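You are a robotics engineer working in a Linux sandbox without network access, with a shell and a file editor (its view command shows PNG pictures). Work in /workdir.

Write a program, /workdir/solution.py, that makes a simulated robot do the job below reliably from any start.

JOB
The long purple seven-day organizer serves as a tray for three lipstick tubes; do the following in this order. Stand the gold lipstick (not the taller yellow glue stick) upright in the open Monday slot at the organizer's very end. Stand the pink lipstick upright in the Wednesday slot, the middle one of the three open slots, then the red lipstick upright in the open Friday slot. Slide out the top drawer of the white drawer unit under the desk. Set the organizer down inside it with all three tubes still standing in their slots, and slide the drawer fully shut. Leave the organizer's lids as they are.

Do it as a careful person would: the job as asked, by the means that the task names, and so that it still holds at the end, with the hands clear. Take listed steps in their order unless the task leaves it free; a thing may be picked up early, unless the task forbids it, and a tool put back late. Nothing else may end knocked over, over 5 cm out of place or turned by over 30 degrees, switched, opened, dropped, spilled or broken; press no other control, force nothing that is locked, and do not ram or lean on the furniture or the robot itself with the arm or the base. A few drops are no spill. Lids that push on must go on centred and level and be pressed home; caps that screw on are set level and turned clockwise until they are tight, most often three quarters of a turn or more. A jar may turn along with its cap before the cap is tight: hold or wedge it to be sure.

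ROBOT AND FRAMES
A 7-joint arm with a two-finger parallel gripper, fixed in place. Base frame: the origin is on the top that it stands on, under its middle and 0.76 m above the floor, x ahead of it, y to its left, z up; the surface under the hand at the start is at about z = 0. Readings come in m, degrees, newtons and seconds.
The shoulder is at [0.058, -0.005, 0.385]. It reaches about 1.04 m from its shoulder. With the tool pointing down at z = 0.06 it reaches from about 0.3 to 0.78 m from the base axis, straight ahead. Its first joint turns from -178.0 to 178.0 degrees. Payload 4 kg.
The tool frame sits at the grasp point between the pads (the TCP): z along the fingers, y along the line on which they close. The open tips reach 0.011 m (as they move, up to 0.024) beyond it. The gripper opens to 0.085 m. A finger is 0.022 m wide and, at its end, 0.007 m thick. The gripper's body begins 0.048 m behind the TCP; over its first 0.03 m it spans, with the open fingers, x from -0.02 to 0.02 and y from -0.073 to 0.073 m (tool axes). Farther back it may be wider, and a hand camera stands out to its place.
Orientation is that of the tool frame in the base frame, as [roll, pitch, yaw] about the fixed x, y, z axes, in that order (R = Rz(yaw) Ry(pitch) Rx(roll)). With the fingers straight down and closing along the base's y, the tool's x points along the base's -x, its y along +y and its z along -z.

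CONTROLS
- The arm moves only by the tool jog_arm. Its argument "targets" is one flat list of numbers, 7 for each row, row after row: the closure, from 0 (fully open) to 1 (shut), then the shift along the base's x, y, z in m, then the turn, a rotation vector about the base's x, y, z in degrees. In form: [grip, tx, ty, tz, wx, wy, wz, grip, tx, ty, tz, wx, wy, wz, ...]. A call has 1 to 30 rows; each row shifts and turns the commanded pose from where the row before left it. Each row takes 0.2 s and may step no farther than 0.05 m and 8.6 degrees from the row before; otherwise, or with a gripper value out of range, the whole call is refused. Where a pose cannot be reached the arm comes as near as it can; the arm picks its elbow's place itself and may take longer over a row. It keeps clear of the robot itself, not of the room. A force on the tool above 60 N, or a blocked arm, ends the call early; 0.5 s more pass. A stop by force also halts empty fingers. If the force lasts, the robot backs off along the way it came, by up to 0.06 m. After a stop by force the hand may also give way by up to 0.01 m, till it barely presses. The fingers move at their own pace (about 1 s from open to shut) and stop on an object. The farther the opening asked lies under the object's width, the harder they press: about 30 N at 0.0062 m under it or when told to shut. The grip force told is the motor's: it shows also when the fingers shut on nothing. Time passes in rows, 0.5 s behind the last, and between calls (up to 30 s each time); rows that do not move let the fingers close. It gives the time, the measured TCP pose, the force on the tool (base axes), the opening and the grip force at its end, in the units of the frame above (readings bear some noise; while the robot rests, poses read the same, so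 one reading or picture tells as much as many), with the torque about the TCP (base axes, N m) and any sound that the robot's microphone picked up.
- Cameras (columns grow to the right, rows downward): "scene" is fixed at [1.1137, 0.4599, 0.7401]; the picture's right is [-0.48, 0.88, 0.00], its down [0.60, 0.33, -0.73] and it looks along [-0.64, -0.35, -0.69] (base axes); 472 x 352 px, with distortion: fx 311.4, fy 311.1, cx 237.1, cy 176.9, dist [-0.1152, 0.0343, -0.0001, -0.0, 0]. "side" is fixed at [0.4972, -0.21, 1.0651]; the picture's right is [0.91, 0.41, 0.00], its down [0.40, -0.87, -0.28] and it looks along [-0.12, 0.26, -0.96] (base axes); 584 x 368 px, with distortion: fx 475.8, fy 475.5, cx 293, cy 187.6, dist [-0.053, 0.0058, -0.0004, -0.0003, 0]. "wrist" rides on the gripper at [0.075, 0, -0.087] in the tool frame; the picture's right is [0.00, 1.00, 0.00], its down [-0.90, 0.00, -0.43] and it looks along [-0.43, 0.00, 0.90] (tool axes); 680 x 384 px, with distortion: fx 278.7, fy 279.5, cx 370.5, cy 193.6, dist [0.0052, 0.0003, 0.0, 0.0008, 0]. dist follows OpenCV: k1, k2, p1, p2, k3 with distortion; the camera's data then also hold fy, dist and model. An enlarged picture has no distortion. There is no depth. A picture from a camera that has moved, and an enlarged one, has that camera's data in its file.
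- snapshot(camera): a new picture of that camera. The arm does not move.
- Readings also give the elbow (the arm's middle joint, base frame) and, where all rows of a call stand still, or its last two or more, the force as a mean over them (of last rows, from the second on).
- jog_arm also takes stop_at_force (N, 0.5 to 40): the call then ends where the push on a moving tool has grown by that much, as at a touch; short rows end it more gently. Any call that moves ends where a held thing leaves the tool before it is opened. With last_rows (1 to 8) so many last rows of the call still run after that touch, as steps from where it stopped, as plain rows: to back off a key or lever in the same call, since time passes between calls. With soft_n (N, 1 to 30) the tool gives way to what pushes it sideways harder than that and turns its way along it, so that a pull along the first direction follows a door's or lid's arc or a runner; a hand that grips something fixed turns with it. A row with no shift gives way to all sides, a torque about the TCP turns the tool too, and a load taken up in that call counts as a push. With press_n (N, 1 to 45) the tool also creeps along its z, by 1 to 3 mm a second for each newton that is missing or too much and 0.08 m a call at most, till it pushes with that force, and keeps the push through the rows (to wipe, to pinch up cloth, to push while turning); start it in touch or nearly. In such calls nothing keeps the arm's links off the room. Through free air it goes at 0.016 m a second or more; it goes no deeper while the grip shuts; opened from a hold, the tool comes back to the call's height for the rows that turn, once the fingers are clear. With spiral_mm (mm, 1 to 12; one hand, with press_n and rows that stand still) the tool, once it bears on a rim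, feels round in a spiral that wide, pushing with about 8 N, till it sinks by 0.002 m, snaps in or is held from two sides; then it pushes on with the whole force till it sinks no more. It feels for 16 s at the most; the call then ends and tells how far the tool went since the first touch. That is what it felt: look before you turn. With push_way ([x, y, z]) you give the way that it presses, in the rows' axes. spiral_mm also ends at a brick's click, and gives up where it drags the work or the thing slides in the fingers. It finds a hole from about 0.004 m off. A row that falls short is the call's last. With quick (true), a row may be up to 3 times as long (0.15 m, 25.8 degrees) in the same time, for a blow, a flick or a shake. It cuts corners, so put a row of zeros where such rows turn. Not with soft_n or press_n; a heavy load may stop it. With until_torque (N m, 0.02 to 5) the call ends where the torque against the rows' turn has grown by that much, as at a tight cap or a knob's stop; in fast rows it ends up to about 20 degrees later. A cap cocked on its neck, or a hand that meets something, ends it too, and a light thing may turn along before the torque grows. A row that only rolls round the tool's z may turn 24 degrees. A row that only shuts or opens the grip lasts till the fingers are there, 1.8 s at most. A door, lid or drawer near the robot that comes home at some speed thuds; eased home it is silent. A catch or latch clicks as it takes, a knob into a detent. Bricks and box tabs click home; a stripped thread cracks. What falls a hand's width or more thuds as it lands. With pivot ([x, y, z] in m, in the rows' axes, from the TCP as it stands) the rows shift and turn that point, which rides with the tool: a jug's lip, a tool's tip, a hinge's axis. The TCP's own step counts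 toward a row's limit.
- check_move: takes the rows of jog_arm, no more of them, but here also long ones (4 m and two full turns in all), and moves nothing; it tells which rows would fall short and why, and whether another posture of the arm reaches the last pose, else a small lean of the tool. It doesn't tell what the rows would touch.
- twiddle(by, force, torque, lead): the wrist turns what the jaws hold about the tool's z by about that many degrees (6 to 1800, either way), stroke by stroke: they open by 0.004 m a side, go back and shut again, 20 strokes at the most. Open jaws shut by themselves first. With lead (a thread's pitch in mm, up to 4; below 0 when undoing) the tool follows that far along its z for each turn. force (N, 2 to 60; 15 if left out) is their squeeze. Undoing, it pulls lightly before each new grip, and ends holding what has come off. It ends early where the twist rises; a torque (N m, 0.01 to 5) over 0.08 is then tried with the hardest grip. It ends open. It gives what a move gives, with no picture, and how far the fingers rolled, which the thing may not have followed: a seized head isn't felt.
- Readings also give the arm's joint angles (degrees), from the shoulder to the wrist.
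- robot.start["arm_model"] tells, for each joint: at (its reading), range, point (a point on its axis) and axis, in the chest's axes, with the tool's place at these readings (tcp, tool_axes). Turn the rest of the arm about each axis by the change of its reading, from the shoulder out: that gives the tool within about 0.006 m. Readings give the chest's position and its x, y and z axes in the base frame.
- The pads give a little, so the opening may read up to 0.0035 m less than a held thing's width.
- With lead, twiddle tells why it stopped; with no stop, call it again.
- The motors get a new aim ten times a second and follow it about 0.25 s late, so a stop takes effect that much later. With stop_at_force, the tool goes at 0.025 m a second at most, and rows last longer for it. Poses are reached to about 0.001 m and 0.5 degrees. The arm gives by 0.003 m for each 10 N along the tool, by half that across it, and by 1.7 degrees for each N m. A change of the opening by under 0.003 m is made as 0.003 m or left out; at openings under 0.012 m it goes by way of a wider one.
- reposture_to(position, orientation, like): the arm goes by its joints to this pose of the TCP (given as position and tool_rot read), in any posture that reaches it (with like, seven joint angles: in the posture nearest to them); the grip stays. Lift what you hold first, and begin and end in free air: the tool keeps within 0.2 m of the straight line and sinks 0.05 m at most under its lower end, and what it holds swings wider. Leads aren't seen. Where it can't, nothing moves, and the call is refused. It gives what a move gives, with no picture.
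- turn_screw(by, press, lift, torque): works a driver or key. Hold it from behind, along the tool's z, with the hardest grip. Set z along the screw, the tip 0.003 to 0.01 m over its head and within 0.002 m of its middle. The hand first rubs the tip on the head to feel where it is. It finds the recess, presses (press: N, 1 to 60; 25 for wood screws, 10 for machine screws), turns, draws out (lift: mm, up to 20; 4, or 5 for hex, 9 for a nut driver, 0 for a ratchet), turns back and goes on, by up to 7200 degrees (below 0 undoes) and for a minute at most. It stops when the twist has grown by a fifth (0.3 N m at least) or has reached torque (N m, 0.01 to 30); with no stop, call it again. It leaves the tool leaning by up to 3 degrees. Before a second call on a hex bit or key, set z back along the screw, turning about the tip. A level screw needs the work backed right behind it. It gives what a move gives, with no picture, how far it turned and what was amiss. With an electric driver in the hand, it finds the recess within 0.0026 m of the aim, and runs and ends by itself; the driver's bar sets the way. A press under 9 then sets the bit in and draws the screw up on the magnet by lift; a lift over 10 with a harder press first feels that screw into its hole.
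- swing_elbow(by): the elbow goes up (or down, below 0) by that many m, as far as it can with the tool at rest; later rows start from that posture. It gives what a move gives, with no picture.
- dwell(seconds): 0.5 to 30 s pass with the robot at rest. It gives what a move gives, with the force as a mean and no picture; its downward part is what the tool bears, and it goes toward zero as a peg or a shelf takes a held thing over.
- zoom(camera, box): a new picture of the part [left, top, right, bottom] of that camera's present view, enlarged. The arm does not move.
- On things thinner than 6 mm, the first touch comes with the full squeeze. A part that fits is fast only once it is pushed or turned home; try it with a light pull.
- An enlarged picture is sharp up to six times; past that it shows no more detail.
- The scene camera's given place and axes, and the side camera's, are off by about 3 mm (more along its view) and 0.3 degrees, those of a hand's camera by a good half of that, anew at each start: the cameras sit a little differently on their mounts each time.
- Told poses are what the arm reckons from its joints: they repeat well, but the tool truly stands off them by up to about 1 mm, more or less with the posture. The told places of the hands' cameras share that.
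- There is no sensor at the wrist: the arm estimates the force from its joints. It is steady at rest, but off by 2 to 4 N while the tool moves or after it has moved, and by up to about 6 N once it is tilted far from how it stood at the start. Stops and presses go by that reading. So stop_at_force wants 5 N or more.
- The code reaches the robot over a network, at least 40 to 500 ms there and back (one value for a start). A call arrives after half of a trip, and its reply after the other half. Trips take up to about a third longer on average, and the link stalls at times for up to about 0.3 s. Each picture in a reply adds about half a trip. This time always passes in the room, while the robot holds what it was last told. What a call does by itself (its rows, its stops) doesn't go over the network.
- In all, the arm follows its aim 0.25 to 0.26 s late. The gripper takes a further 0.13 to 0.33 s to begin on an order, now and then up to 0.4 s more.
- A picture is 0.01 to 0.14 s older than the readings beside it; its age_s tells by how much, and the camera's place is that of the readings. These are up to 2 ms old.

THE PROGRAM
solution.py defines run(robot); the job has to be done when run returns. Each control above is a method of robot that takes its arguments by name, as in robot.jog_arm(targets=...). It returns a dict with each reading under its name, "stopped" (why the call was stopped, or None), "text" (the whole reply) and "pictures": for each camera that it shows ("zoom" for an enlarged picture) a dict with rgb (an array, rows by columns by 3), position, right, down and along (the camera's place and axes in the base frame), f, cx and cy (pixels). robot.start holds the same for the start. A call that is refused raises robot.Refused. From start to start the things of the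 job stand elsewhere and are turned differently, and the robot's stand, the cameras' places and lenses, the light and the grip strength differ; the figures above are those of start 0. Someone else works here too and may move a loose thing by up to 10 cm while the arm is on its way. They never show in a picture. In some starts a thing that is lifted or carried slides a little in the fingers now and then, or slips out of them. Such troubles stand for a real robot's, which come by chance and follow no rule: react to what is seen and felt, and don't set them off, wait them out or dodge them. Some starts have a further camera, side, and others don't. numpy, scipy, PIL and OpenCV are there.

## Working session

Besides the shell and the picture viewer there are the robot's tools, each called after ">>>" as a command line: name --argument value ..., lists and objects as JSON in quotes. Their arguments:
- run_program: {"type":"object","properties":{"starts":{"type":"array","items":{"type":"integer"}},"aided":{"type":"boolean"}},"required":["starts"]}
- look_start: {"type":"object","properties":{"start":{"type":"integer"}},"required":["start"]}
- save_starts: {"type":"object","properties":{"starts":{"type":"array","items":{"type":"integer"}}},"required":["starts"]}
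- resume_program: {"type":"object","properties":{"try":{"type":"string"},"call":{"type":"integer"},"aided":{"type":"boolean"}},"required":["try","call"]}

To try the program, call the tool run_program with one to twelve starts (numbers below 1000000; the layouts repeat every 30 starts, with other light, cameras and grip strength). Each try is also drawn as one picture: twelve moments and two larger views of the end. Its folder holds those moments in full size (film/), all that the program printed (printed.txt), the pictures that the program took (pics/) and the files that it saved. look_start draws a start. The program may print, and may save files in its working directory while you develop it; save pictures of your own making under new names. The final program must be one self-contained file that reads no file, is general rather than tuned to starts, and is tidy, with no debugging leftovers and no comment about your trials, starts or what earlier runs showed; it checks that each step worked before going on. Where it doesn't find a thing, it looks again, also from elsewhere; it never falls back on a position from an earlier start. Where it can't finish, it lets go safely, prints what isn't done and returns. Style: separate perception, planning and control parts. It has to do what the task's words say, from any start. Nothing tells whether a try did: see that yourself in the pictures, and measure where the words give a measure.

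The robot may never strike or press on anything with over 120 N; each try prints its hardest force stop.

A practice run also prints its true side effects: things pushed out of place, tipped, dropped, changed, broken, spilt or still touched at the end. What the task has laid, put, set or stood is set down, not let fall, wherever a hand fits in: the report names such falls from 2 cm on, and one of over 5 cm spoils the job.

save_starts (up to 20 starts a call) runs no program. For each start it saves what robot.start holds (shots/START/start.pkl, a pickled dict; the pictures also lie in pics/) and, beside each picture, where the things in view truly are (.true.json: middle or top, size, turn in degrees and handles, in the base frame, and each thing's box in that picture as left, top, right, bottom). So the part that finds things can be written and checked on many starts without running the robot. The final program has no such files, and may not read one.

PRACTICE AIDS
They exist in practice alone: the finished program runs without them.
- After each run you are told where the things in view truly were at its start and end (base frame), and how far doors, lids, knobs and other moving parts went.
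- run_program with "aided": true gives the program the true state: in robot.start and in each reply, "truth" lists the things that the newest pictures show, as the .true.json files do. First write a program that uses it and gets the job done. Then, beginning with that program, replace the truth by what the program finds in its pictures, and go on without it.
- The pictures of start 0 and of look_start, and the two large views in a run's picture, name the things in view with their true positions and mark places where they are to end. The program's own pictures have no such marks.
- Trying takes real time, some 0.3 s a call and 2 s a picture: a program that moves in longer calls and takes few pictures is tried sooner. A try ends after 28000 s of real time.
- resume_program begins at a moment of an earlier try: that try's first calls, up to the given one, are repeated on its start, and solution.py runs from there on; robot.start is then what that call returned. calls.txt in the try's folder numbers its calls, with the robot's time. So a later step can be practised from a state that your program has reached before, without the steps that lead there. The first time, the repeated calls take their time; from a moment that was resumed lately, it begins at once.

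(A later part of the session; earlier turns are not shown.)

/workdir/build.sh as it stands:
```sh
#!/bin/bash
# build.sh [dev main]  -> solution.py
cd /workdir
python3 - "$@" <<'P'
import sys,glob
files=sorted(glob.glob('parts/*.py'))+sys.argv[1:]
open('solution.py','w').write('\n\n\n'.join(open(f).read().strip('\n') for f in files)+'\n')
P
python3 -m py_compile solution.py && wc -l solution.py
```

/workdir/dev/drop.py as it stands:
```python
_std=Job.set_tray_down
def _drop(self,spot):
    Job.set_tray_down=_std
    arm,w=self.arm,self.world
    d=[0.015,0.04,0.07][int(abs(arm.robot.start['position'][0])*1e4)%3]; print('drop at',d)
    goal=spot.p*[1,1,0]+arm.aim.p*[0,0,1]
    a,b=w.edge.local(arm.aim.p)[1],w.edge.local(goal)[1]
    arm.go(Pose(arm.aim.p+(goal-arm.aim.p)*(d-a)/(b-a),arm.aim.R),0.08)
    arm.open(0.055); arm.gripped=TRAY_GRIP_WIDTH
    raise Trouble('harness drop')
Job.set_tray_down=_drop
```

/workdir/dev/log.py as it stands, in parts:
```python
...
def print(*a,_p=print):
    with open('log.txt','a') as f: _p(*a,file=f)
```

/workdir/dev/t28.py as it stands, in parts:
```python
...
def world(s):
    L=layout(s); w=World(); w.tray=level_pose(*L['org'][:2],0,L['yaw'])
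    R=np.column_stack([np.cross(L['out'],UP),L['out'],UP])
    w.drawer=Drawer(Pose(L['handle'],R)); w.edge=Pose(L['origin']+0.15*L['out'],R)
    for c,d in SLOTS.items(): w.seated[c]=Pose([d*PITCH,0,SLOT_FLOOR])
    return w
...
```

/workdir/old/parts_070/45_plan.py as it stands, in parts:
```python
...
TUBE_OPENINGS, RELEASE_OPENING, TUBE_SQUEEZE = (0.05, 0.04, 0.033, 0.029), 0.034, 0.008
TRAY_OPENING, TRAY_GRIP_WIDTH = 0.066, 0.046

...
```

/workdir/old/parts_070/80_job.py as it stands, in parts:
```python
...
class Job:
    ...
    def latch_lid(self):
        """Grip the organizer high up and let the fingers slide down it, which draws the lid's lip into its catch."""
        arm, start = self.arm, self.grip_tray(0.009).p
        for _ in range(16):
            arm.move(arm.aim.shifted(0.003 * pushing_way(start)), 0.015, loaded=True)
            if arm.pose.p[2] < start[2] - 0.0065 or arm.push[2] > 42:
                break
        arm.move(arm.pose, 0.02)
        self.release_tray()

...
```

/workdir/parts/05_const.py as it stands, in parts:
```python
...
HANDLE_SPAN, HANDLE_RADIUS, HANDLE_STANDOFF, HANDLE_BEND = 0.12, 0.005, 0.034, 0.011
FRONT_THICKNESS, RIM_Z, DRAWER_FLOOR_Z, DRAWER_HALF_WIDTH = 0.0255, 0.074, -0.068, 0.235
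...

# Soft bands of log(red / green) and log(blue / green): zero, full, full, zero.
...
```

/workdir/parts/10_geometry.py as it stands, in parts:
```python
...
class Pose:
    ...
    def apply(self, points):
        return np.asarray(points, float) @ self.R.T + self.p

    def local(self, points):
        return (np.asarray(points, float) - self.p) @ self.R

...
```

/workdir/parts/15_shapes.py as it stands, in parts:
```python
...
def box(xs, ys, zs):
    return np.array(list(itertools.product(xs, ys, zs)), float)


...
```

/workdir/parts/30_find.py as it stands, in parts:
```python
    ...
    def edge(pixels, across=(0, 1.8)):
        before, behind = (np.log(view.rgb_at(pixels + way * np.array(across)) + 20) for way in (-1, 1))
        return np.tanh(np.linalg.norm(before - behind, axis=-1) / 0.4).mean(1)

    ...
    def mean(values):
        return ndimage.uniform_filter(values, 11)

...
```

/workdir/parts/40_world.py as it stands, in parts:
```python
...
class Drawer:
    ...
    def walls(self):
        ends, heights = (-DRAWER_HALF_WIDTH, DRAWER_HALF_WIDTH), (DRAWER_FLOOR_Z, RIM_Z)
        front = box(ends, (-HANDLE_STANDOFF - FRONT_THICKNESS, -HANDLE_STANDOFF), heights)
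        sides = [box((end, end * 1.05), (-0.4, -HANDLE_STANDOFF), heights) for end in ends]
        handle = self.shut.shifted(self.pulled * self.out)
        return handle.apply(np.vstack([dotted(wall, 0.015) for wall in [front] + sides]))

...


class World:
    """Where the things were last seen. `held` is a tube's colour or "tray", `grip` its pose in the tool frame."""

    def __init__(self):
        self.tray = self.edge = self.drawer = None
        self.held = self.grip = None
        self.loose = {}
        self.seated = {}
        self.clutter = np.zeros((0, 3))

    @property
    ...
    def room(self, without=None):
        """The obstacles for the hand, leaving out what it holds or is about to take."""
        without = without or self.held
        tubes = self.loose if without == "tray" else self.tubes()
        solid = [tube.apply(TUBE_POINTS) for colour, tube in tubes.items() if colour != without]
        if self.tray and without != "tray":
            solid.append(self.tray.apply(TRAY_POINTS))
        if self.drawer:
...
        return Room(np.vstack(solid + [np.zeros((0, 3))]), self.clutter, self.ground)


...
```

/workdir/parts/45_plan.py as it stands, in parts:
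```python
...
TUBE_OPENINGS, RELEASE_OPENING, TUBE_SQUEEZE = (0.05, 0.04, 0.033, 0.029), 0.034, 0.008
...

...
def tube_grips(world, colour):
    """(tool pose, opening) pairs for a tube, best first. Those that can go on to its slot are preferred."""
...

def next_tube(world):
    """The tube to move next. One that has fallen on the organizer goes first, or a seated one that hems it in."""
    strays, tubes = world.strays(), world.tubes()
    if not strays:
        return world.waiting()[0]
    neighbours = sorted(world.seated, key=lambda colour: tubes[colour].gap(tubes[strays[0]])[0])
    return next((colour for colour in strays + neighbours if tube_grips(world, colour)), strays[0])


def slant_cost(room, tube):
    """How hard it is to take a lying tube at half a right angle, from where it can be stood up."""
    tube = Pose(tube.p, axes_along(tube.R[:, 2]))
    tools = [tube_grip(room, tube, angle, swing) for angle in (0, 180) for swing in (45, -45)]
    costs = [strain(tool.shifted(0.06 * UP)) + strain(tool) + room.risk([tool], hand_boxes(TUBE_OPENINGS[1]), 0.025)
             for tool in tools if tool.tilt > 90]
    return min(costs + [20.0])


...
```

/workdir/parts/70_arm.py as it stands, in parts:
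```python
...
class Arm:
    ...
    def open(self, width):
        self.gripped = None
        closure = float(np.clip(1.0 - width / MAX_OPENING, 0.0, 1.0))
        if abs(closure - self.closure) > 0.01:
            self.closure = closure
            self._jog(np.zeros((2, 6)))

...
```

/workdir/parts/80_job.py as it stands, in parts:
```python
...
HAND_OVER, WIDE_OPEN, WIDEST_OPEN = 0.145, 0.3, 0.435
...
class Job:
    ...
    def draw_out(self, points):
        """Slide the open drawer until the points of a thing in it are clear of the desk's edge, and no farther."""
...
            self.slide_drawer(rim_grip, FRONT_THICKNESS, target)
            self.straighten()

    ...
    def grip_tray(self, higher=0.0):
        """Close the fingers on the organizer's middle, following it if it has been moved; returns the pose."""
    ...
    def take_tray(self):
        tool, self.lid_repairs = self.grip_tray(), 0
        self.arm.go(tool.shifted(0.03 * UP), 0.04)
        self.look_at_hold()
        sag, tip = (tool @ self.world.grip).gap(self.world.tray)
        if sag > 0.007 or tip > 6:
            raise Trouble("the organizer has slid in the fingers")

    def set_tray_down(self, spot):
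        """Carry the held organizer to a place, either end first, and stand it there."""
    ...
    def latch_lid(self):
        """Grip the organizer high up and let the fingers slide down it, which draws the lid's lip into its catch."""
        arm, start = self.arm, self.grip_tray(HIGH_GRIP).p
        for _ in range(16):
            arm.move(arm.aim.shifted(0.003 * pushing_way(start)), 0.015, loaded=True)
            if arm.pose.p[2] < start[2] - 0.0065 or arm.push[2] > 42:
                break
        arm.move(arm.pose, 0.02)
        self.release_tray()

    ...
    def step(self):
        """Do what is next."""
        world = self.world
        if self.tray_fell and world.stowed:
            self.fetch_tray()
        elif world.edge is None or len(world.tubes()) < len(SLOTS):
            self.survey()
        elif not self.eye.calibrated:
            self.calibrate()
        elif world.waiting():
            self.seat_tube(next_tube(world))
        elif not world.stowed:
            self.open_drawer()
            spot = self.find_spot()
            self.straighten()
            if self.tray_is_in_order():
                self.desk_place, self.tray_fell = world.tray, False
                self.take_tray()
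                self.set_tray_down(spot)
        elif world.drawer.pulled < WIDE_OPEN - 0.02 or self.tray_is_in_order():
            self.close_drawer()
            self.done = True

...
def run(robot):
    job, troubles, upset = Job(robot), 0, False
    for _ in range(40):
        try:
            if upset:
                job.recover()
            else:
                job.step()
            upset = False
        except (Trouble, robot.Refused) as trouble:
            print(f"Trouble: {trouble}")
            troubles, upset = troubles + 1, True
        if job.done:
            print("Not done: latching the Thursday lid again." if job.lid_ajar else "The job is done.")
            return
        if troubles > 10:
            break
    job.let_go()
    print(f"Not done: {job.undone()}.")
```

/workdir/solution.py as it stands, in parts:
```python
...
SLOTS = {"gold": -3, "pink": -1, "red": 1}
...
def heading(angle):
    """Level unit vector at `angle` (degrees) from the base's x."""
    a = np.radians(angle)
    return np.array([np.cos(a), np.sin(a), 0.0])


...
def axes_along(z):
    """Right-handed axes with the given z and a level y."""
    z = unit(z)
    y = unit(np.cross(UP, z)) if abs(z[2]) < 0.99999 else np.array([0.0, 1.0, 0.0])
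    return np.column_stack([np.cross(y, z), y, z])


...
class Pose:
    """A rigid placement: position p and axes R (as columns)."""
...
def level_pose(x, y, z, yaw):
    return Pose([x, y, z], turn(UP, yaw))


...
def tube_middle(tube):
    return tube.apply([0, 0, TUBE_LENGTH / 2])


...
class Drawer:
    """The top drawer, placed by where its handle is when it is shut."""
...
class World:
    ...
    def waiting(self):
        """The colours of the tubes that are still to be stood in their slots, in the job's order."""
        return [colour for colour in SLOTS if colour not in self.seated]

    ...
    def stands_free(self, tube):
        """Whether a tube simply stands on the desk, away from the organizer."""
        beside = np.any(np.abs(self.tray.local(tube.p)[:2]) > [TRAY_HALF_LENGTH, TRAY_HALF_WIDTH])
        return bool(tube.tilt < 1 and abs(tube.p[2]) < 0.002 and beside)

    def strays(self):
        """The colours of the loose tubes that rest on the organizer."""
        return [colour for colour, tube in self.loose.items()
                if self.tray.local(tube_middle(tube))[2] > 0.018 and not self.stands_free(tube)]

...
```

```bash
cd /workdir; for s in 2402 2410 2423; do grep -hE "find_desk_edge|find_top_handle" runs/080_start$s/log.txt | cut -c1-70; done; python3 - <<'P'
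def sub(f,a,b,n=1):
    s=open(f).read(); assert s.count(a)==n,(f,a,s.count(a)); open(f,'w').write(s.replace(a,b))
J='parts/80_job.py'; W='parts/40_world.py'; C='parts/05_const.py'
sub(J,'''            self.take_tray()
            self.set_tray_down(self.desk_place)''','''            self.grip_tray(HIGH_GRIP)
            self.set_tray_down(self.desk_place)''')
sub(J,'self.grip_tray(0.009)','self.grip_tray(HIGH_GRIP)')
sub('parts/45_plan.py','TRAY_OPENING, TRAY_GRIP_WIDTH = 0.066, 0.046','TRAY_OPENING, TRAY_GRIP_WIDTH, HIGH_GRIP = 0.066, 0.046, 0.009')
sub(C,'-0.068, 0.235\n','-0.068, 0.235\nDESK_OVERHANG, DESK_THICKNESS = 0.009, 0.03\n')
sub(W,"            solid += [self.drawer.walls(), self.edge.apply(box(np.arange(-0.6, 0.6, 0.015), [0.01], (-0.03, 0.0)))]\n","            solid += [self.drawer.walls(), self.drawer.desk_edge()]\n")
sub(W,'''

class World:''','''
    def desk_edge(self):
        """Points along the edge of the desk's top, which overhangs the drawer."""
        heights = np.array([-DESK_THICKNESS, 0.0]) - self.shut.p[2]
        return self.shut.apply(box(np.arange(-0.5, 0.3, 0.015), [DESK_OVERHANG + 0.005], heights))


class World:''')
sub(J,'''        spans, pulled = self.world.edge.local(points)[:, 1], self.world.drawer.pulled
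        least = WIDE_OPEN if self.world.stowed else HAND_OVER
        target = np.clip(pulled + max(0.03 - spans.min(), 0.1 - spans.mean()), least, WIDEST_OPEN)
        if abs(target - pulled) > 0.02:
''','''        drawer, least = self.world.drawer, WIDE_OPEN if self.world.stowed else HAND_OVER
        spans = drawer.shut.local(points)[:, 1] - DESK_OVERHANG
        target = np.clip(drawer.pulled + max(0.03 - spans.min(), 0.12 - spans.mean()), least, WIDEST_OPEN)
        if abs(target - drawer.pulled) > 0.015:
''')
P
./build.sh dev/drop.py dev/wrap.py
```

```text
    find_desk_edge  ([596.0, 121.1, 0.0] y-8.0 t0.0) 0.4s
    find_top_handle  ([713.1, 145.1, -136.3] y-0.1 t0.0) 0.8s
    find_desk_edge  ([611.4, 114.5, 0.0] y6.0 t0.0) 0.5s
    find_top_handle  ([666.6, 144.2, -136.6] y-0.2 t0.0) 1.1s
    find_desk_edge  ([639.7, 128.0, 0.0] y2.0 t0.0) 0.4s
    find_top_handle  ([764.3, 144.4, -137.3] y0.1 t0.0) 1.1s
1948 solution.py
```

>>> run_program --starts '[2402,2410]' --aided true

```text
start 2402: the program ran to its end; ended at 1056 s after 533 calls; force stops 0; side effects: lipstick tipped; lipstick tipped; gold lipstick tipped; pill week was dropped, not set down; pill organizer was let fall 22 cm into its place; picture: runs/081_start2402/film.png
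truly, at the start (base frame, m): lipstick middle [0.44, -0.05, 0.033], turned 0.0 degrees; pill organizer Monday cell top [0.502, 0.074, 0.004], turned 7.0 degrees; lipstick middle [0.6, -0.06, 0.033], turned 0.0 degrees; pill organizer Wednesday cell top [0.563, 0.082, 0.004], turned 7.0 degrees; lipstick middle [0.42, 0.04, 0.033], turned 0.0 degrees; pill organizer Friday cell top [0.625, 0.09, 0.004], turned 7.0 degrees; desk top drawer middle [0.715, -0.13, -0.171], slid to 0.0 (shut 0.0, open 0.447); pill organizer middle [0.594, 0.086, 0.01], turned 7.0 degrees; pill organizer monday lid middle [0.497, 0.108, 0.039], turned to 125.0 degrees (shut 0.0, open 125.0); pill organizer wednesday lid middle [0.559, 0.116, 0.039], turned to 125.0 degrees (shut 0.0, open 125.0); pill organizer friday lid middle [0.62, 0.124, 0.039], turned to 125.0 degrees (shut 0.0, open 125.0); pill organizer tuesday lid middle [0.533, 0.075, 0.022], turned to -0.0 degrees (shut 0.0, open 125.0); lipstick cap middle [0.42, 0.04, 0.052], turned 0.0 degrees; pill organizer thursday lid middle [0.594, 0.083, 0.022], turned to -0.0 degrees (shut 0.0, open 125.0); pill organizer saturday lid middle [0.656, 0.091, 0.022], turned to -0.0 degrees (shut 0.0, open 125.0); pill organizer sunday lid middle [0.687, 0.095, 0.022], turned to -0.0 degrees (shut 0.0, open 125.0)
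truly, at the end (base frame, m): lipstick middle [0.545, 0.272, -0.196], turned 168.0 degrees; pill organizer Monday cell top [0.503, 0.075, 0.004], turned 7.0 degrees; lipstick middle [0.564, 0.246, -0.196], turned 157.0 degrees; pill organizer Wednesday cell top [0.564, 0.083, 0.004], turned 7.0 degrees; lipstick middle [0.622, 0.285, -0.196], turned -61.0 degrees; pill organizer Friday cell top [0.626, 0.091, 0.004], turned 7.0 degrees; desk top drawer middle [0.715, 0.099, -0.171], slid to 0.2296 (shut 0.0, open 0.447); pill organizer middle [0.595, 0.087, 0.01], turned 7.0 degrees; pill organizer wednesday lid middle [0.56, 0.116, 0.04], turned to 123.3 degrees (shut 0.0, open 125.0); pill organizer monday lid middle [0.498, 0.108, 0.04], turned to 123.0 degrees (shut 0.0, open 125.0); pill organizer friday lid middle [0.621, 0.124, 0.04], turned to 123.3 degrees (shut 0.0, open 125.0); pill organizer tuesday lid middle [0.534, 0.076, 0.022], turned to -0.0 degrees (shut 0.0, open 125.0); pill organizer thursday lid middle [0.595, 0.084, 0.022], turned to -0.0 degrees (shut 0.0, open 125.0); pill organizer saturday lid middle [0.657, 0.092, 0.022], turned to -0.0 degrees (shut 0.0, open 125.0); pill organizer sunday lid middle [0.687, 0.096, 0.022], turned to -0.0 degrees (shut 0.0, open 125.0); lipstick cap middle [0.548, 0.29, -0.196], turned 168.0 degrees
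truly, parts that move: desk top drawer slides from 0 (shut) to 447 (open) mm: 0 at the start, 0 to 357.5 on the way, 229.6 at the end; pill organizer monday lid turns from 0 (shut) to 125 (open) degrees: 125 at the start, 123 to 125 on the way, 123 at the end; pill organizer wednesday lid turns from 0 (shut) to 125 (open) degrees: 125 at the start, 123.3 to 125 on the way, 123.3 at the end; pill organizer friday lid turns from 0 (shut) to 125 (open) degrees: 125 at the start, 123.3 to 125 on the way, 123.3 at the end; pill organizer tuesday lid turns from 0 (shut) to 125 (open) degrees: -0 at the start, -0 to -0 on the way, -0 at the end; pill organizer thursday lid turns from 0 (shut) to 125 (open) degrees: -0 at the start, -0 to -0 on the way, -0 at the end; pill organizer saturday lid turns from 0 (shut) to 125 (open) degrees: -0 at the start, -0 to -0 on the way, -0 at the end; pill organizer sunday lid turns from 0 (shut) to 125 (open) degrees: -0 at the start, -0 to -0 on the way, -0 at the end
drop at 0.07
Trouble: harness drop
Trouble: there is no clear way to the organizer
Trouble: there is no clear way to the gold tube
Trouble: there is no clear way to the gold tube
Trouble: there is no clear way to the gold tube
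Trouble: there is no clear way to the gold tube
Trouble: there is no clear way to the gold tube
Trouble: there is no clear way to the gold tube
Trouble: there is no clear way to the gold tube
Trouble: there is no clear way to the gold tube
Trouble: there is no clear way to the gold tube
Not done: standing the gold tube in its slot, standing the pink tube in its slot, standing the red tube in its slot, putting the organizer in the drawer, shutting the drawer on it.

start 2410: the program ran to its end; ended at 1699 s after 894 calls; force stops 0; side effects: none; picture: runs/081_start2410/film.png
truly, at the start (base frame, m): lipstick middle [0.39, -0.05, 0.033], turned 0.0 degrees; pill organizer Monday cell top [0.71, 0.099, 0.004], turned -168.0 degrees; lipstick middle [0.55, -0.06, 0.033], turned 0.0 degrees; pill organizer Wednesday cell top [0.649, 0.086, 0.004], turned -168.0 degrees; lipstick middle [0.37, 0.04, 0.033], turned 0.0 degrees; pill organizer Friday cell top [0.589, 0.074, 0.004], turned -168.0 degrees; desk top drawer middle [0.665, -0.13, -0.171], slid to 0.0 (shut 0.0, open 0.447); pill organizer middle [0.619, 0.08, 0.01], turned -168.0 degrees; pill organizer sunday lid middle [0.527, 0.064, 0.022], turned to -0.0 degrees (shut 0.0, open 125.0); pill organizer saturday lid middle [0.558, 0.07, 0.022], turned to -0.0 degrees (shut 0.0, open 125.0); pill organizer friday lid middle [0.596, 0.04, 0.039], turned to 125.0 degrees (shut 0.0, open 125.0); pill organizer thursday lid middle [0.618, 0.083, 0.022], turned to -0.0 degrees (shut 0.0, open 125.0); lipstick cap middle [0.37, 0.04, 0.052], turned 0.0 degrees; pill organizer wednesday lid middle [0.656, 0.053, 0.039], turned to 125.0 degrees (shut 0.0, open 125.0); pill organizer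 tuesday lid middle [0.679, 0.096, 0.022], turned to -0.0 degrees (shut 0.0, open 125.0); lipstick cap middle [0.55, -0.06, 0.052], turned 0.0 degrees
truly, at the end (base frame, m): lipstick middle [0.536, -0.032, -0.169], turned 96.0 degrees; desk top drawer middle [0.665, -0.13, -0.171], slid to -0.0 (shut 0.0, open 0.447); pill organizer middle [0.566, -0.031, -0.196], turned 180.0 degrees; lipstick cap middle [0.536, -0.032, -0.151], turned 96.0 degrees; lipstick cap middle [0.598, -0.032, -0.151], turned -144.0 degrees; eraser middle [0.77, 0.01, 0.006], turned -150.0 degrees; crumpled paper middle [0.819, 0.076, 0.023], turned 40.0 degrees; pill organizer saturday lid middle [0.504, -0.028, -0.184], turned to -0.0 degrees (shut 0.0, open 125.0); pill organizer thursday lid middle [0.566, -0.028, -0.184], turned to -0.0 degrees (shut 0.0, open 125.0); pill organizer sunday lid middle [0.473, -0.028, -0.184], turned to -0.0 degrees (shut 0.0, open 125.0); lipstick cap middle [0.66, -0.025, -0.151], turned -28.0 degrees; pill organizer tuesday lid middle [0.628, -0.028, -0.184], turned to -0.0 degrees (shut 0.0, open 125.0); pill organizer friday lid middle [0.535, -0.065, -0.167], turned to 124.6 degrees (shut 0.0, open 125.0); pill organizer wednesday lid middle [0.597, -0.065, -0.167], turned to 124.9 degrees (shut 0.0, open 125.0); pill organizer monday lid middle [0.659, -0.064, -0.166], turned to 121.3 degrees (shut 0.0, open 125.0); blank coaster middle [0.62, -0.14, 0.003], turned 0.0 degrees
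truly, parts that move: desk top drawer slides from 0 (shut) to 447 (open) mm: 0 at the start, 0 to 357.5 on the way, -0 at the end; pill organizer sunday lid turns from 0 (shut) to 125 (open) degrees: -0 at the start, -0 to -0 on the way, -0 at the end; pill organizer saturday lid turns from 0 (shut) to 125 (open) degrees: -0 at the start, -0 to -0 on the way, -0 at the end; pill organizer friday lid turns from 0 (shut) to 125 (open) degrees: 125 at the start, 124.4 to 125 on the way, 124.6 at the end; pill organizer thursday lid turns from 0 (shut) to 125 (open) degrees: -0 at the start, -0 to 0.1 on the way, -0 at the end; pill organizer wednesday lid turns from 0 (shut) to 125 (open) degrees: 125 at the start, 124.7 to 125 on the way, 124.9 at the end; pill organizer tuesday lid turns from 0 (shut) to 125 (open) degrees: -0 at the start, -0 to 1.9 on the way, -0 at the end; seal embosser lever turns from 0 (shut) to 7 (open) degrees: -0 at the start, -0 to -0 on the way, -0 at the end
drop at 0.015
Trouble: harness drop
Trouble: the pink tube is not where it was
Trouble: the hand did not get to [ 0.403 -0.031  0.094]: it fell short
Trouble: the hand did not get to [ 0.552  0.286 -0.179]: stopped in row 12: the force on the tool changed by as much as was asked; the commanded pose now lies on the row's line, as far along as the tool got
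Trouble: the fingers have lost what they held
The job is done.
```

```bash
cd /workdir && python3 - <<'P'
def sub(f,a,b,n=1):
    s=open(f).read(); assert s.count(a)==n,(f,a,s.count(a)); open(f,'w').write(s.replace(a,b))
P='parts/45_plan.py'; s=open(P).read(); a=s.index('def next_tube'); b=s.index('def slant_cost')
open(P,'w').write(s[:a]+'''def next_tube(world):
    """The tube to move next: one that has fallen on the organizer first, and before it any that hems it in."""
    wanted, tubes = world.strays() or world.waiting()[:1], world.tubes()
    if world.stands_free(tubes[wanted[0]]):
        return wanted[0]
    gaps = {colour: np.linalg.norm(tube_middle(tube) - tube_middle(tubes[wanted[0]])) for colour, tube in tubes.items()}
    near = [colour for colour in sorted(gaps, key=gaps.get)
            if colour not in wanted and gaps[colour] < (0.13 if colour in world.seated else 0.07)]
    return next((colour for colour in wanted + near if tube_grips(world, colour)), wanted[0])


'''+s[b:])
sub('parts/80_job.py','for _ in range(40):','for _ in range(60):')
sub('parts/80_job.py','if troubles > 10:','if troubles > 12:')
P
./build.sh; awk 'length>120' solution.py | wc -l; grep -nEi "truth|pickle|debug|harness|seed_|[^._]open\(" solution.py; python3 -m pyflakes solution.py 2>&1 | head -5
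python3 - <<'P'
import sys; sys.path.insert(0,'/workdir')
from solution import *
w=World(); w.drawer=Drawer(Pose([.715,.1442,-.138])); w.drawer.pulled=.2296; w.edge=level_pose(.596,.121,0,-8); w.tray=level_pose(.595,.087,0,7)
for c,(x,y,a) in zip(SLOTS,((.545,.272,168),(.564,.246,157),(.622,.285,-61))):
    ax=heading(a-90); w.loose[c]=Pose(np.array([x,y,-.1952])-.033*ax,axes_along(ax))
print({c:len(tube_grips(w,c)) for c in SLOTS},next_tube(w)); w.loose.pop('pink'); print(len(tube_grips(w,'gold')))
P
cp solution.py old/solution_082.py; cp -r parts old/parts_082; md5sum solution.py
```

```text
1870 solution.py
0
1282:    def open(self, width):
python3.13: No module named pyflakes
{'gold': 0, 'pink': 0, 'red': 0} gold
3
90667c857b64470eab0ae96c13b69566  solution.py
```

>>> run_program --starts '[2700,2703,2706,2709,2712,2714,2717,2719,2721,2724,2726,2729]'

```text
start 2700: the program ran to its end; ended at 419 s after 230 calls; force stops 0; side effects: none; picture: runs/082_start2700/film.png
truly, at the start (base frame, m): lipstick middle [0.39, -0.05, 0.033], turned 0.0 degrees; pill organizer Monday cell top [0.525, 0.034, 0.004], turned 24.0 degrees; lipstick middle [0.55, -0.06, 0.033], turned 0.0 degrees; pill organizer Wednesday cell top [0.582, 0.059, 0.004], turned 24.0 degrees; lipstick middle [0.37, 0.04, 0.033], turned 0.0 degrees; pill organizer Friday cell top [0.638, 0.085, 0.004], turned 24.0 degrees; desk top drawer middle [0.665, -0.13, -0.171], slid to 0.0 (shut 0.0, open 0.447); pill organizer middle [0.61, 0.072, 0.01], turned 24.0 degrees; seal embosser lever middle [0.48, -0.168, 0.046], turned to -0.0 degrees (shut 0.0, open 7.0); lipstick cap middle [0.55, -0.06, 0.052], turned 0.0 degrees; badge press lever middle [0.33, -0.207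, 0.117], turned to -0.0 degrees (shut 0.0, open 21.0); seal embosser middle [0.48, -0.19, 0.02], turned 180.0 degrees; lipstick cap middle [0.39, -0.05, 0.052], turned 0.0 degrees; blank coaster middle [0.62, -0.14, 0.003], turned 0.0 degrees; heat press start button middle [0.525, -0.338, 0.017], slid to -0.0 (shut 0.0, open 0.002); badge press middle [0.33, -0.25, 0.07], turned 180.0 degrees
truly, at the end (base frame, m): lipstick middle [0.533, -0.031, -0.169], turned -84.0 degrees; desk top drawer middle [0.665, -0.13, -0.171], slid to 0.0 (shut 0.0, open 0.447); pill organizer middle [0.564, -0.032, -0.196], turned -1.0 degrees; pill organizer wednesday lid middle [0.533, 0.003, -0.167], turned to 125.0 degrees (shut 0.0, open 125.0); pill organizer monday lid middle [0.471, 0.004, -0.167], turned to 125.0 degrees (shut 0.0, open 125.0); pill organizer friday lid middle [0.595, 0.002, -0.167], turned to 125.0 degrees (shut 0.0, open 125.0); lipstick cap middle [0.533, -0.031, -0.151], turned -84.0 degrees; lipstick cap middle [0.472, -0.03, -0.151], turned -116.0 degrees; lipstick cap middle [0.595, -0.031, -0.151], turned -55.0 degrees; eraser middle [0.77, 0.01, 0.006], turned -150.0 degrees; crumpled paper middle [0.819, 0.076, 0.023], turned 40.0 degrees; pill organizer tuesday lid middle [0.501, -0.034, -0.184], turned to -0.0 degrees (shut 0.0, open 125.0); pill organizer thursday lid middle [0.563, -0.035, -0.184], turned to 0.0 degrees (shut 0.0, open 125.0); pill organizer saturday lid middle [0.625, -0.036, -0.184], turned to -0.0 degrees (shut 0.0, open 125.0); pill organizer sunday lid middle [0.656, -0.036, -0.184], turned to -0.0 degrees (shut 0.0, open 125.0); blank coaster middle [0.62, -0.14, 0.003], turned 0.0 degrees
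truly, parts that move: desk top drawer slides from 0 (shut) to 447 (open) mm: 0 at the start, 0 to 300.7 on the way, 0 at the end; seal embosser lever turns from 0 (shut) to 7 (open) degrees: -0 at the start, -0 to -0 on the way, -0 at the end; badge press lever turns from 0 (shut) to 21 (open) degrees: -0 at the start, -0 to -0 on the way, -0 at the end; heat press start button slides from 0 (shut) to 2 (open) mm: -0 at the start, -0 to -0 on the way, -0 at the end; pill organizer wednesday lid turns from 0 (shut) to 125 (open) degrees: 125 at the start, 125 to 125 on the way, 125 at the end; pill organizer monday lid turns from 0 (shut) to 125 (open) degrees: 125 at the start, 125 to 125 on the way, 125 at the end; pill organizer friday lid turns from 0 (shut) to 125 (open) degrees: 125 at the start, 125 to 125 on the way, 125 at the end; pill organizer tuesday lid turns from 0 (shut) to 125 (open) degrees: -0 at the start, -0 to -0 on the way, -0 at the end
The job is done.

start 2703: the program ran to its end; ended at 362 s after 215 calls; force stops 0; side effects: none; picture: runs/082_start2703/film.png
truly, at the start (base frame, m): lipstick middle [0.39, -0.05, 0.033], turned 0.0 degrees; pill organizer Monday cell top [0.486, 0.08, 0.004], turned -22.0 degrees; lipstick middle [0.55, -0.06, 0.033], turned 0.0 degrees; pill organizer Wednesday cell top [0.543, 0.057, 0.004], turned -22.0 degrees; lipstick middle [0.37, 0.04, 0.033], turned 0.0 degrees; pill organizer Friday cell top [0.601, 0.033, 0.004], turned -22.0 degrees; desk top drawer middle [0.665, -0.13, -0.171], slid to 0.0 (shut 0.0, open 0.447); pill organizer middle [0.572, 0.045, 0.01], turned -22.0 degrees; badge press lever middle [0.33, -0.207, 0.117], turned to -0.0 degrees (shut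 0.0, open 21.0); seal embosser lever middle [0.48, -0.168, 0.046], turned to -0.0 degrees (shut 0.0, open 7.0); seal embosser middle [0.48, -0.19, 0.02], turned 180.0 degrees; lipstick cap middle [0.55, -0.06, 0.052], turned 0.0 degrees; heat press start button middle [0.525, -0.338, 0.017], slid to -0.0 (shut 0.0, open 0.002); badge press middle [0.33, -0.25, 0.07], turned 180.0 degrees; lipstick cap middle [0.39, -0.05, 0.052], turned 0.0 degrees; heat press platen middle [0.57, -0.443, 0.059], turned to -0.0 degrees (shut 0.0, open 80.0)
truly, at the end (base frame, m): lipstick middle [0.473, -0.031, -0.169], turned 98.0 degrees; lipstick middle [0.597, -0.031, -0.169], turned -52.0 degrees; desk top drawer middle [0.665, -0.13, -0.171], slid to 0.0 (shut 0.0, open 0.447); pill organizer middle [0.565, -0.031, -0.196], turned 0.0 degrees; pill organizer wednesday lid middle [0.534, 0.002, -0.167], turned to 125.0 degrees (shut 0.0, open 125.0); pill organizer monday lid middle [0.472, 0.002, -0.167], turned to 125.0 degrees (shut 0.0, open 125.0); pill organizer friday lid middle [0.596, 0.003, -0.167], turned to 125.0 degrees (shut 0.0, open 125.0); lipstick cap middle [0.534, -0.03, -0.151], turned 82.0 degrees; lipstick cap middle [0.473, -0.031, -0.151], turned 98.0 degrees; lipstick cap middle [0.597, -0.031, -0.151], turned -52.0 degrees; eraser middle [0.77, 0.01, 0.006], turned -150.0 degrees; crumpled paper middle [0.819, 0.076, 0.023], turned 40.0 degrees; pill organizer tuesday lid middle [0.503, -0.035, -0.184], turned to -0.0 degrees (shut 0.0, open 125.0); pill organizer thursday lid middle [0.565, -0.034, -0.184], turned to -0.0 degrees (shut 0.0, open 125.0); pill organizer saturday lid middle [0.627, -0.034, -0.184], turned to -0.0 degrees (shut 0.0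, open 125.0); pill organizer sunday lid middle [0.658, -0.034, -0.184], turned to -0.0 degrees (shut 0.0, open 125.0)
truly, parts that move: desk top drawer slides from 0 (shut) to 447 (open) mm: 0 at the start, 0 to 299.9 on the way, 0 at the end; badge press lever turns from 0 (shut) to 21 (open) degrees: -0 at the start, -0 to -0 on the way, -0 at the end; seal embosser lever turns from 0 (shut) to 7 (open) degrees: -0 at the start, -0 to -0 on the way, -0 at the end; heat press start button slides from 0 (shut) to 2 (open) mm: -0 at the start, -0 to -0 on the way, -0 at the end; heat press platen turns from 0 (shut) to 80 (open) degrees: -0 at the start, -0 to -0 on the way, -0 at the end; pill organizer monday lid turns from 0 (shut) to 125 (open) degrees: 125 at the start, 125 to 125 on the way, 125 at the end; pill organizer wednesday lid turns from 0 (shut) to 125 (open) degrees: 125 at the start, 125 to 125 on the way, 125 at the end; pill organizer tuesday lid turns from 0 (shut) to 125 (open) degrees: -0 at the start, -0 to -0 on the way, -0 at the end
The job is done.

start 2706: the program ran to its end; ended at 379 s after 204 calls; force stops 0; side effects: none; picture: runs/082_start2706/film.png
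truly, at the start (base frame, m): lipstick middle [0.49, -0.05, 0.033], turned 0.0 degrees; pill organizer Monday cell top [0.763, 0.122, 0.004], turned -108.0 degrees; lipstick middle [0.65, -0.06, 0.033], turned 0.0 degrees; pill organizer Wednesday cell top [0.744, 0.063, 0.004], turned -108.0 degrees; lipstick middle [0.47, 0.04, 0.033], turned 0.0 degrees; pill organizer Friday cell top [0.726, 0.003, 0.004], turned -108.0 degrees; desk top drawer middle [0.765, -0.13, -0.171], slid to 0.0 (shut 0.0, open 0.447); pill organizer middle [0.735, 0.033, 0.01], turned -108.0 degrees; badge press lever middle [0.43, -0.207, 0.117], turned to -0.0 degrees (shut 0.0, open 21.0); seal embosser lever middle [0.58, -0.168, 0.046], turned to -0.0 degrees (shut 0.0, open 7.0); lipstick cap middle [0.49, -0.05, 0.052], turned 0.0 degrees; lipstick cap middle [0.65, -0.06, 0.052], turned 0.0 degrees; seal embosser middle [0.58, -0.19, 0.02], turned 180.0 degrees; badge press middle [0.43, -0.25, 0.07], turned 180.0 degrees; lipstick cap middle [0.47, 0.04, 0.052], turned 0.0 degrees; pill organizer sunday lid middle [0.704, -0.055, 0.022], turned to -0.0 degrees (shut 0.0, open 125.0)
truly, at the end (base frame, m): lipstick middle [0.698, -0.032, -0.169], turned -88.0 degrees; desk top drawer middle [0.765, -0.13, -0.171], slid to 0.0 (shut 0.0, open 0.447); pill organizer middle [0.666, -0.03, -0.196], turned 179.0 degrees; lipstick cap middle [0.635, -0.031, -0.151], turned -118.0 degrees; lipstick cap middle [0.698, -0.032, -0.151], turned -88.0 degrees; eraser middle [0.87, 0.01, 0.006], turned -150.0 degrees; pill organizer saturday lid middle [0.604, -0.027, -0.184], turned to -0.0 degrees (shut 0.0, open 125.0); crumpled paper middle [0.919, 0.076, 0.023], turned 40.0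 degrees; pill organizer thursday lid middle [0.666, -0.027, -0.184], turned to 0.0 degrees (shut 0.0, open 125.0); pill organizer sunday lid middle [0.573, -0.026, -0.184], turned to -0.0 degrees (shut 0.0, open 125.0); lipstick cap middle [0.76, -0.03, -0.151], turned 62.0 degrees; pill organizer tuesday lid middle [0.728, -0.028, -0.184], turned to -0.0 degrees (shut 0.0, open 125.0); pill organizer friday lid middle [0.635, -0.064, -0.167], turned to 125.0 degrees (shut 0.0, open 125.0); pill organizer wednesday lid middle [0.697, -0.065, -0.167], turned to 125.0 degrees (shut 0.0, open 125.0); pill organizer monday lid middle [0.759, -0.065, -0.167], turned to 125.0 degrees (shut 0.0, open 125.0); blank coaster middle [0.72, -0.14, 0.003], turned 0.0 degrees
truly, parts that move: desk top drawer slides from 0 (shut) to 447 (open) mm: 0 at the start, 0 to 299.4 on the way, 0 at the end; badge press lever turns from 0 (shut) to 21 (open) degrees: -0 at the start, -0 to -0 on the way, -0 at the end; seal embosser lever turns from 0 (shut) to 7 (open) degrees: -0 at the start, -0 to -0 on the way, -0 at the end; pill organizer sunday lid turns from 0 (shut) to 125 (open) degrees: -0 at the start, -0 to -0 on the way, -0 at the end; pill organizer tuesday lid turns from 0 (shut) to 125 (open) degrees: -0 at the start, -0 to -0 on the way, -0 at the end; pill organizer wednesday lid turns from 0 (shut) to 125 (open) degrees: 125 at the start, 125 to 125 on the way, 125 at the end; pill organizer monday lid turns from 0 (shut) to 125 (open) degrees: 125 at the start, 125 to 125 on the way, 125 at the end; pill organizer thursday lid turns from 0 (shut) to 125 (open) degrees: -0 at the start, -0 to 0.1 on the way, 0 at the end
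The job is done.

start 2709: the program ran to its end; ended at 339 s after 204 calls; force stops 0; side effects: none; picture: runs/082_start2709/film.png
truly, at the start (base frame, m): lipstick middle [0.44, -0.05, 0.033], turned 0.0 degrees; pill organizer Monday cell top [0.684, 0.069, 0.004], turned -168.0 degrees; lipstick middle [0.6, -0.06, 0.033], turned 0.0 degrees; pill organizer Wednesday cell top [0.623, 0.056, 0.004], turned -168.0 degrees; lipstick middle [0.42, 0.04, 0.033], turned 0.0 degrees; pill organizer Friday cell top [0.563, 0.044, 0.004], turned -168.0 degrees; desk top drawer middle [0.715, -0.13, -0.171], slid to 0.0 (shut 0.0, open 0.447); pill organizer middle [0.593, 0.05, 0.01], turned -168.0 degrees; lipstick cap middle [0.42, 0.04, 0.052], turned 0.0 degrees; pill organizer sunday lid middle [0.501, 0.034, 0.022], turned to -0.0 degrees (shut 0.0, open 125.0); pill organizer saturday lid middle [0.532, 0.04, 0.022], turned to -0.0 degrees (shut 0.0, open 125.0); lipstick cap middle [0.44, -0.05, 0.052], turned 0.0 degrees; pill organizer friday lid middle [0.57, 0.01, 0.039], turned to 125.0 degrees (shut 0.0, open 125.0); pill organizer thursday lid middle [0.592, 0.053, 0.022], turned to -0.0 degrees (shut 0.0, open 125.0); pill organizer wednesday lid middle [0.63, 0.023, 0.039], turned to 125.0 degrees (shut 0.0, open 125.0); pill organizer tuesday lid middle [0.653, 0.066, 0.022], turned to -0.0 degrees (shut 0.0, open 125.0)
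truly, at the end (base frame, m): desk top drawer middle [0.715, -0.13, -0.171], slid to 0.0 (shut 0.0, open 0.447); pill organizer middle [0.614, -0.032, -0.196], turned -180.0 degrees; lipstick cap middle [0.583, -0.032, -0.151], turned -87.0 degrees; lipstick cap middle [0.645, -0.035, -0.151], turned -87.0 degrees; eraser middle [0.82, 0.01, 0.006], turned -150.0 degrees; pill organizer saturday lid middle [0.552, -0.029, -0.184], turned to -0.0 degrees (shut 0.0, open 125.0); crumpled paper middle [0.869, 0.076, 0.023], turned 40.0 degrees; pill organizer thursday lid middle [0.614, -0.029, -0.184], turned to -0.0 degrees (shut 0.0, open 125.0); pill organizer sunday lid middle [0.521, -0.029, -0.184], turned to -0.0 degrees (shut 0.0, open 125.0); lipstick cap middle [0.708, -0.034, -0.151], turned -71.0 degrees; pill organizer tuesday lid middle [0.676, -0.029, -0.184], turned to -0.0 degrees (shut 0.0, open 125.0); pill organizer friday lid middle [0.583, -0.066, -0.167], turned to 125.0 degrees (shut 0.0, open 125.0); pill organizer wednesday lid middle [0.645, -0.066, -0.167], turned to 125.0 degrees (shut 0.0, open 125.0); pill organizer monday lid middle [0.707, -0.066, -0.167], turned to 125.0 degrees (shut 0.0, open 125.0); blank coaster middle [0.67, -0.14, 0.003], turned 0.0 degrees; seal embosser lever middle [0.53, -0.168, 0.046], turned to -0.0 degrees (shut 0.0, open 7.0)
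truly, parts that move: desk top drawer slides from 0 (shut) to 447 (open) mm: 0 at the start, 0 to 299.7 on the way, 0 at the end; pill organizer sunday lid turns from 0 (shut) to 125 (open) degrees: -0 at the start, -0 to -0 on the way, -0 at the end; pill organizer saturday lid turns from 0 (shut) to 125 (open) degrees: -0 at the start, -0 to -0 on the way, -0 at the end; pill organizer friday lid turns from 0 (shut) to 125 (open) degrees: 125 at the start, 125 to 125 on the way, 125 at the end; pill organizer thursday lid turns from 0 (shut) to 125 (open) degrees: -0 at the start, -0 to -0 on the way, -0 at the end; pill organizer wednesday lid turns from 0 (shut) to 125 (open) degrees: 125 at the start, 125 to 125 on the way, 125 at the end; pill organizer tuesday lid turns from 0 (shut) to 125 (open) degrees: -0 at the start, -0 to -0 on the way, -0 at the end; badge press lever turns from 0 (shut) to 21 (open) degrees: -0 at the start, -0 to -0 on the way, -0 at the end
The job is done.

start 2712: the program ran to its end; ended at 391 s after 205 calls; force stops 0; side effects: none; picture: runs/082_start2712/film.png
truly, at the start (base frame, m): lipstick middle [0.39, -0.05, 0.033], turned 0.0 degrees; pill organizer Monday cell top [0.535, 0.102, 0.004], turned -28.0 degrees; lipstick middle [0.55, -0.06, 0.033], turned 0.0 degrees; pill organizer Wednesday cell top [0.59, 0.073, 0.004], turned -28.0 degrees; lipstick middle [0.37, 0.04, 0.033], turned 0.0 degrees; pill organizer Friday cell top [0.644, 0.045, 0.004], turned -28.0 degrees; desk top drawer middle [0.665, -0.13, -0.171], slid to 0.0 (shut 0.0, open 0.447); pill organizer middle [0.617, 0.059, 0.01], turned -28.0 degrees; lipstick cap middle [0.55, -0.06, 0.052], turned 0.0 degrees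; seal embosser lever middle [0.48, -0.168, 0.046], turned to -0.0 degrees (shut 0.0, open 7.0); lipstick cap middle [0.39, -0.05, 0.052], turned 0.0 degrees; badge press lever middle [0.33, -0.207, 0.117], turned to -0.0 degrees (shut 0.0, open 21.0); blank coaster middle [0.62, -0.14, 0.003], turned 0.0 degrees; seal embosser middle [0.48, -0.19, 0.02], turned 180.0 degrees; pill organizer thursday lid middle [0.616, 0.056, 0.022], turned to -0.0 degrees (shut 0.0, open 125.0); lipstick cap middle [0.37, 0.04, 0.052], turned 0.0 degrees
truly, at the end (base frame, m): lipstick middle [0.473, -0.033, -0.169], turned 58.0 degrees; lipstick middle [0.535, -0.031, -0.169], turned 88.0 degrees; desk top drawer middle [0.665, -0.13, -0.171], slid to 0.0 (shut 0.0, open 0.447); pill organizer middle [0.566, -0.032, -0.196], turned 0.0 degrees; pill organizer wednesday lid middle [0.535, 0.002, -0.167], turned to 125.0 degrees (shut 0.0, open 125.0); pill organizer monday lid middle [0.473, 0.002, -0.167], turned to 125.0 degrees (shut 0.0, open 125.0); pill organizer friday lid middle [0.597, 0.003, -0.167], turned to 125.0 degrees (shut 0.0, open 125.0); lipstick cap middle [0.535, -0.031, -0.151], turned 88.0 degrees; lipstick cap middle [0.473, -0.033, -0.151], turned 58.0 degrees; lipstick cap middle [0.597, -0.031, -0.151], turned 88.0 degrees; eraser middle [0.77, 0.01, 0.006], turned -150.0 degrees; crumpled paper middle [0.819, 0.076, 0.023], turned 40.0 degrees; pill organizer tuesday lid middle [0.504, -0.035, -0.184], turned to -0.0 degrees (shut 0.0, open 125.0); pill organizer thursday lid middle [0.566, -0.035, -0.184], turned to -0.0 degrees (shut 0.0, open 125.0); pill organizer saturday lid middle [0.628, -0.034, -0.184], turned to -0.0 degrees (shut 0.0,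 open 125.0); pill organizer sunday lid middle [0.659, -0.034, -0.184], turned to -0.0 degrees (shut 0.0, open 125.0)
truly, parts that move: desk top drawer slides from 0 (shut) to 447 (open) mm: 0 at the start, 0 to 298.8 on the way, 0 at the end; seal embosser lever turns from 0 (shut) to 7 (open) degrees: -0 at the start, -0 to -0 on the way, -0 at the end; badge press lever turns from 0 (shut) to 21 (open) degrees: -0 at the start, -0 to -0 on the way, -0 at the end; pill organizer thursday lid turns from 0 (shut) to 125 (open) degrees: -0 at the start, -0 to -0 on the way, -0 at the end; pill organizer tuesday lid turns from 0 (shut) to 125 (open) degrees: -0 at the start, -0 to -0 on the way, -0 at the end; pill organizer monday lid turns from 0 (shut) to 125 (open) degrees: 125 at the start, 125 to 125 on the way, 125 at the end; pill organizer wednesday lid turns from 0 (shut) to 125 (open) degrees: 125 at the start, 125 to 125 on the way, 125 at the end; pill organizer friday lid turns from 0 (shut) to 125 (open) degrees: 125 at the start, 125 to 125 on the way, 125 at the end
The job is done.

start 2714: the program ran to its end; ended at 347 s after 206 calls; force stops 0; side effects: none; picture: runs/082_start2714/film.png
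truly, at the start (base frame, m): lipstick middle [0.44, -0.05, 0.033], turned 0.0 degrees; pill organizer Monday cell top [0.574, 0.099, 0.004], turned -20.0 degrees; lipstick middle [0.6, -0.06, 0.033], turned 0.0 degrees; pill organizer Wednesday cell top [0.633, 0.078, 0.004], turned -20.0 degrees; lipstick middle [0.42, 0.04, 0.033], turned 0.0 degrees; pill organizer Friday cell top [0.691, 0.058, 0.004], turned -20.0 degrees; desk top drawer middle [0.715, -0.13, -0.171], slid to 0.0 (shut 0.0, open 0.447); pill organizer middle [0.662, 0.068, 0.01], turned -20.0 degrees; lipstick cap middle [0.6, -0.06, 0.052], turned 0.0 degrees; lipstick cap middle [0.42, 0.04, 0.052], turned 0.0 degrees; pill organizer monday lid middle [0.586, 0.131, 0.039], turned to 125.0 degrees (shut 0.0, open 125.0); lipstick cap middle [0.44, -0.05, 0.052], turned 0.0 degrees; pill organizer tuesday lid middle [0.603, 0.086, 0.022], turned to -0.0 degrees (shut 0.0, open 125.0); pill organizer wednesday lid middle [0.644, 0.11, 0.039], turned to 125.0 degrees (shut 0.0, open 125.0); pill organizer thursday lid middle [0.661, 0.065, 0.022], turned to -0.0 degrees (shut 0.0, open 125.0); pill organizer friday lid middle [0.703, 0.09, 0.039], turned to 125.0 degrees (shut 0.0, open 125.0)
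truly, at the end (base frame, m): desk top drawer middle [0.715, -0.13, -0.171], slid to 0.0 (shut 0.0, open 0.447); pill organizer middle [0.616, -0.031, -0.196], turned 0.0 degrees; pill organizer wednesday lid middle [0.584, 0.003, -0.167], turned to 125.0 degrees (shut 0.0, open 125.0); pill organizer monday lid middle [0.522, 0.002, -0.167], turned to 125.0 degrees (shut 0.0, open 125.0); pill organizer friday lid middle [0.646, 0.003, -0.167], turned to 125.0 degrees (shut 0.0, open 125.0); lipstick cap middle [0.586, -0.032, -0.151], turned -54.0 degrees; lipstick cap middle [0.523, -0.03, -0.151], turned 95.0 degrees; lipstick cap middle [0.648, -0.03, -0.151], turned 95.0 degrees; eraser middle [0.82, 0.01, 0.006], turned -150.0 degrees; crumpled paper middle [0.869, 0.076, 0.023], turned 40.0 degrees; pill organizer tuesday lid middle [0.554, -0.034, -0.184], turned to -0.0 degrees (shut 0.0, open 125.0); pill organizer thursday lid middle [0.616, -0.034, -0.184], turned to -0.0 degrees (shut 0.0, open 125.0); pill organizer saturday lid middle [0.678, -0.033, -0.184], turned to -0.0 degrees (shut 0.0, open 125.0); pill organizer sunday lid middle [0.709, -0.033, -0.184], turned to -0.0 degrees (shut 0.0, open 125.0); blank coaster middle [0.67, -0.14, 0.003], turned 0.0 degrees; seal embosser lever middle [0.53, -0.168, 0.046], turned to -0.0 degrees (shut 0.0, open 7.0)
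truly, parts that move: desk top drawer slides from 0 (shut) to 447 (open) mm: 0 at the start, 0 to 300.5 on the way, 0 at the end; pill organizer monday lid turns from 0 (shut) to 125 (open) degrees: 125 at the start, 125 to 125 on the way, 125 at the end; pill organizer tuesday lid turns from 0 (shut) to 125 (open) degrees: -0 at the start, -0 to -0 on the way, -0 at the end; pill organizer wednesday lid turns from 0 (shut) to 125 (open) degrees: 125 at the start, 125 to 125 on the way, 125 at the end; pill organizer thursday lid turns from 0 (shut) to 125 (open) degrees: -0 at the start, -0 to -0 on the way, -0 at the end; pill organizer friday lid turns from 0 (shut) to 125 (open) degrees: 125 at the start, 125 to 125 on the way, 125 at the end; badge press lever turns from 0 (shut) to 21 (open) degrees: -0 at the start, -0 to -0 on the way, -0 at the end; seal embosser lever turns from 0 (shut) to 7 (open) degrees: -0 at the start, -0 to -0 on the way, -0 at the end
The job is done.

start 2717: the program ran to its end; ended at 409 s after 231 calls; force stops 0; side effects: none; picture: runs/082_start2717/film.png
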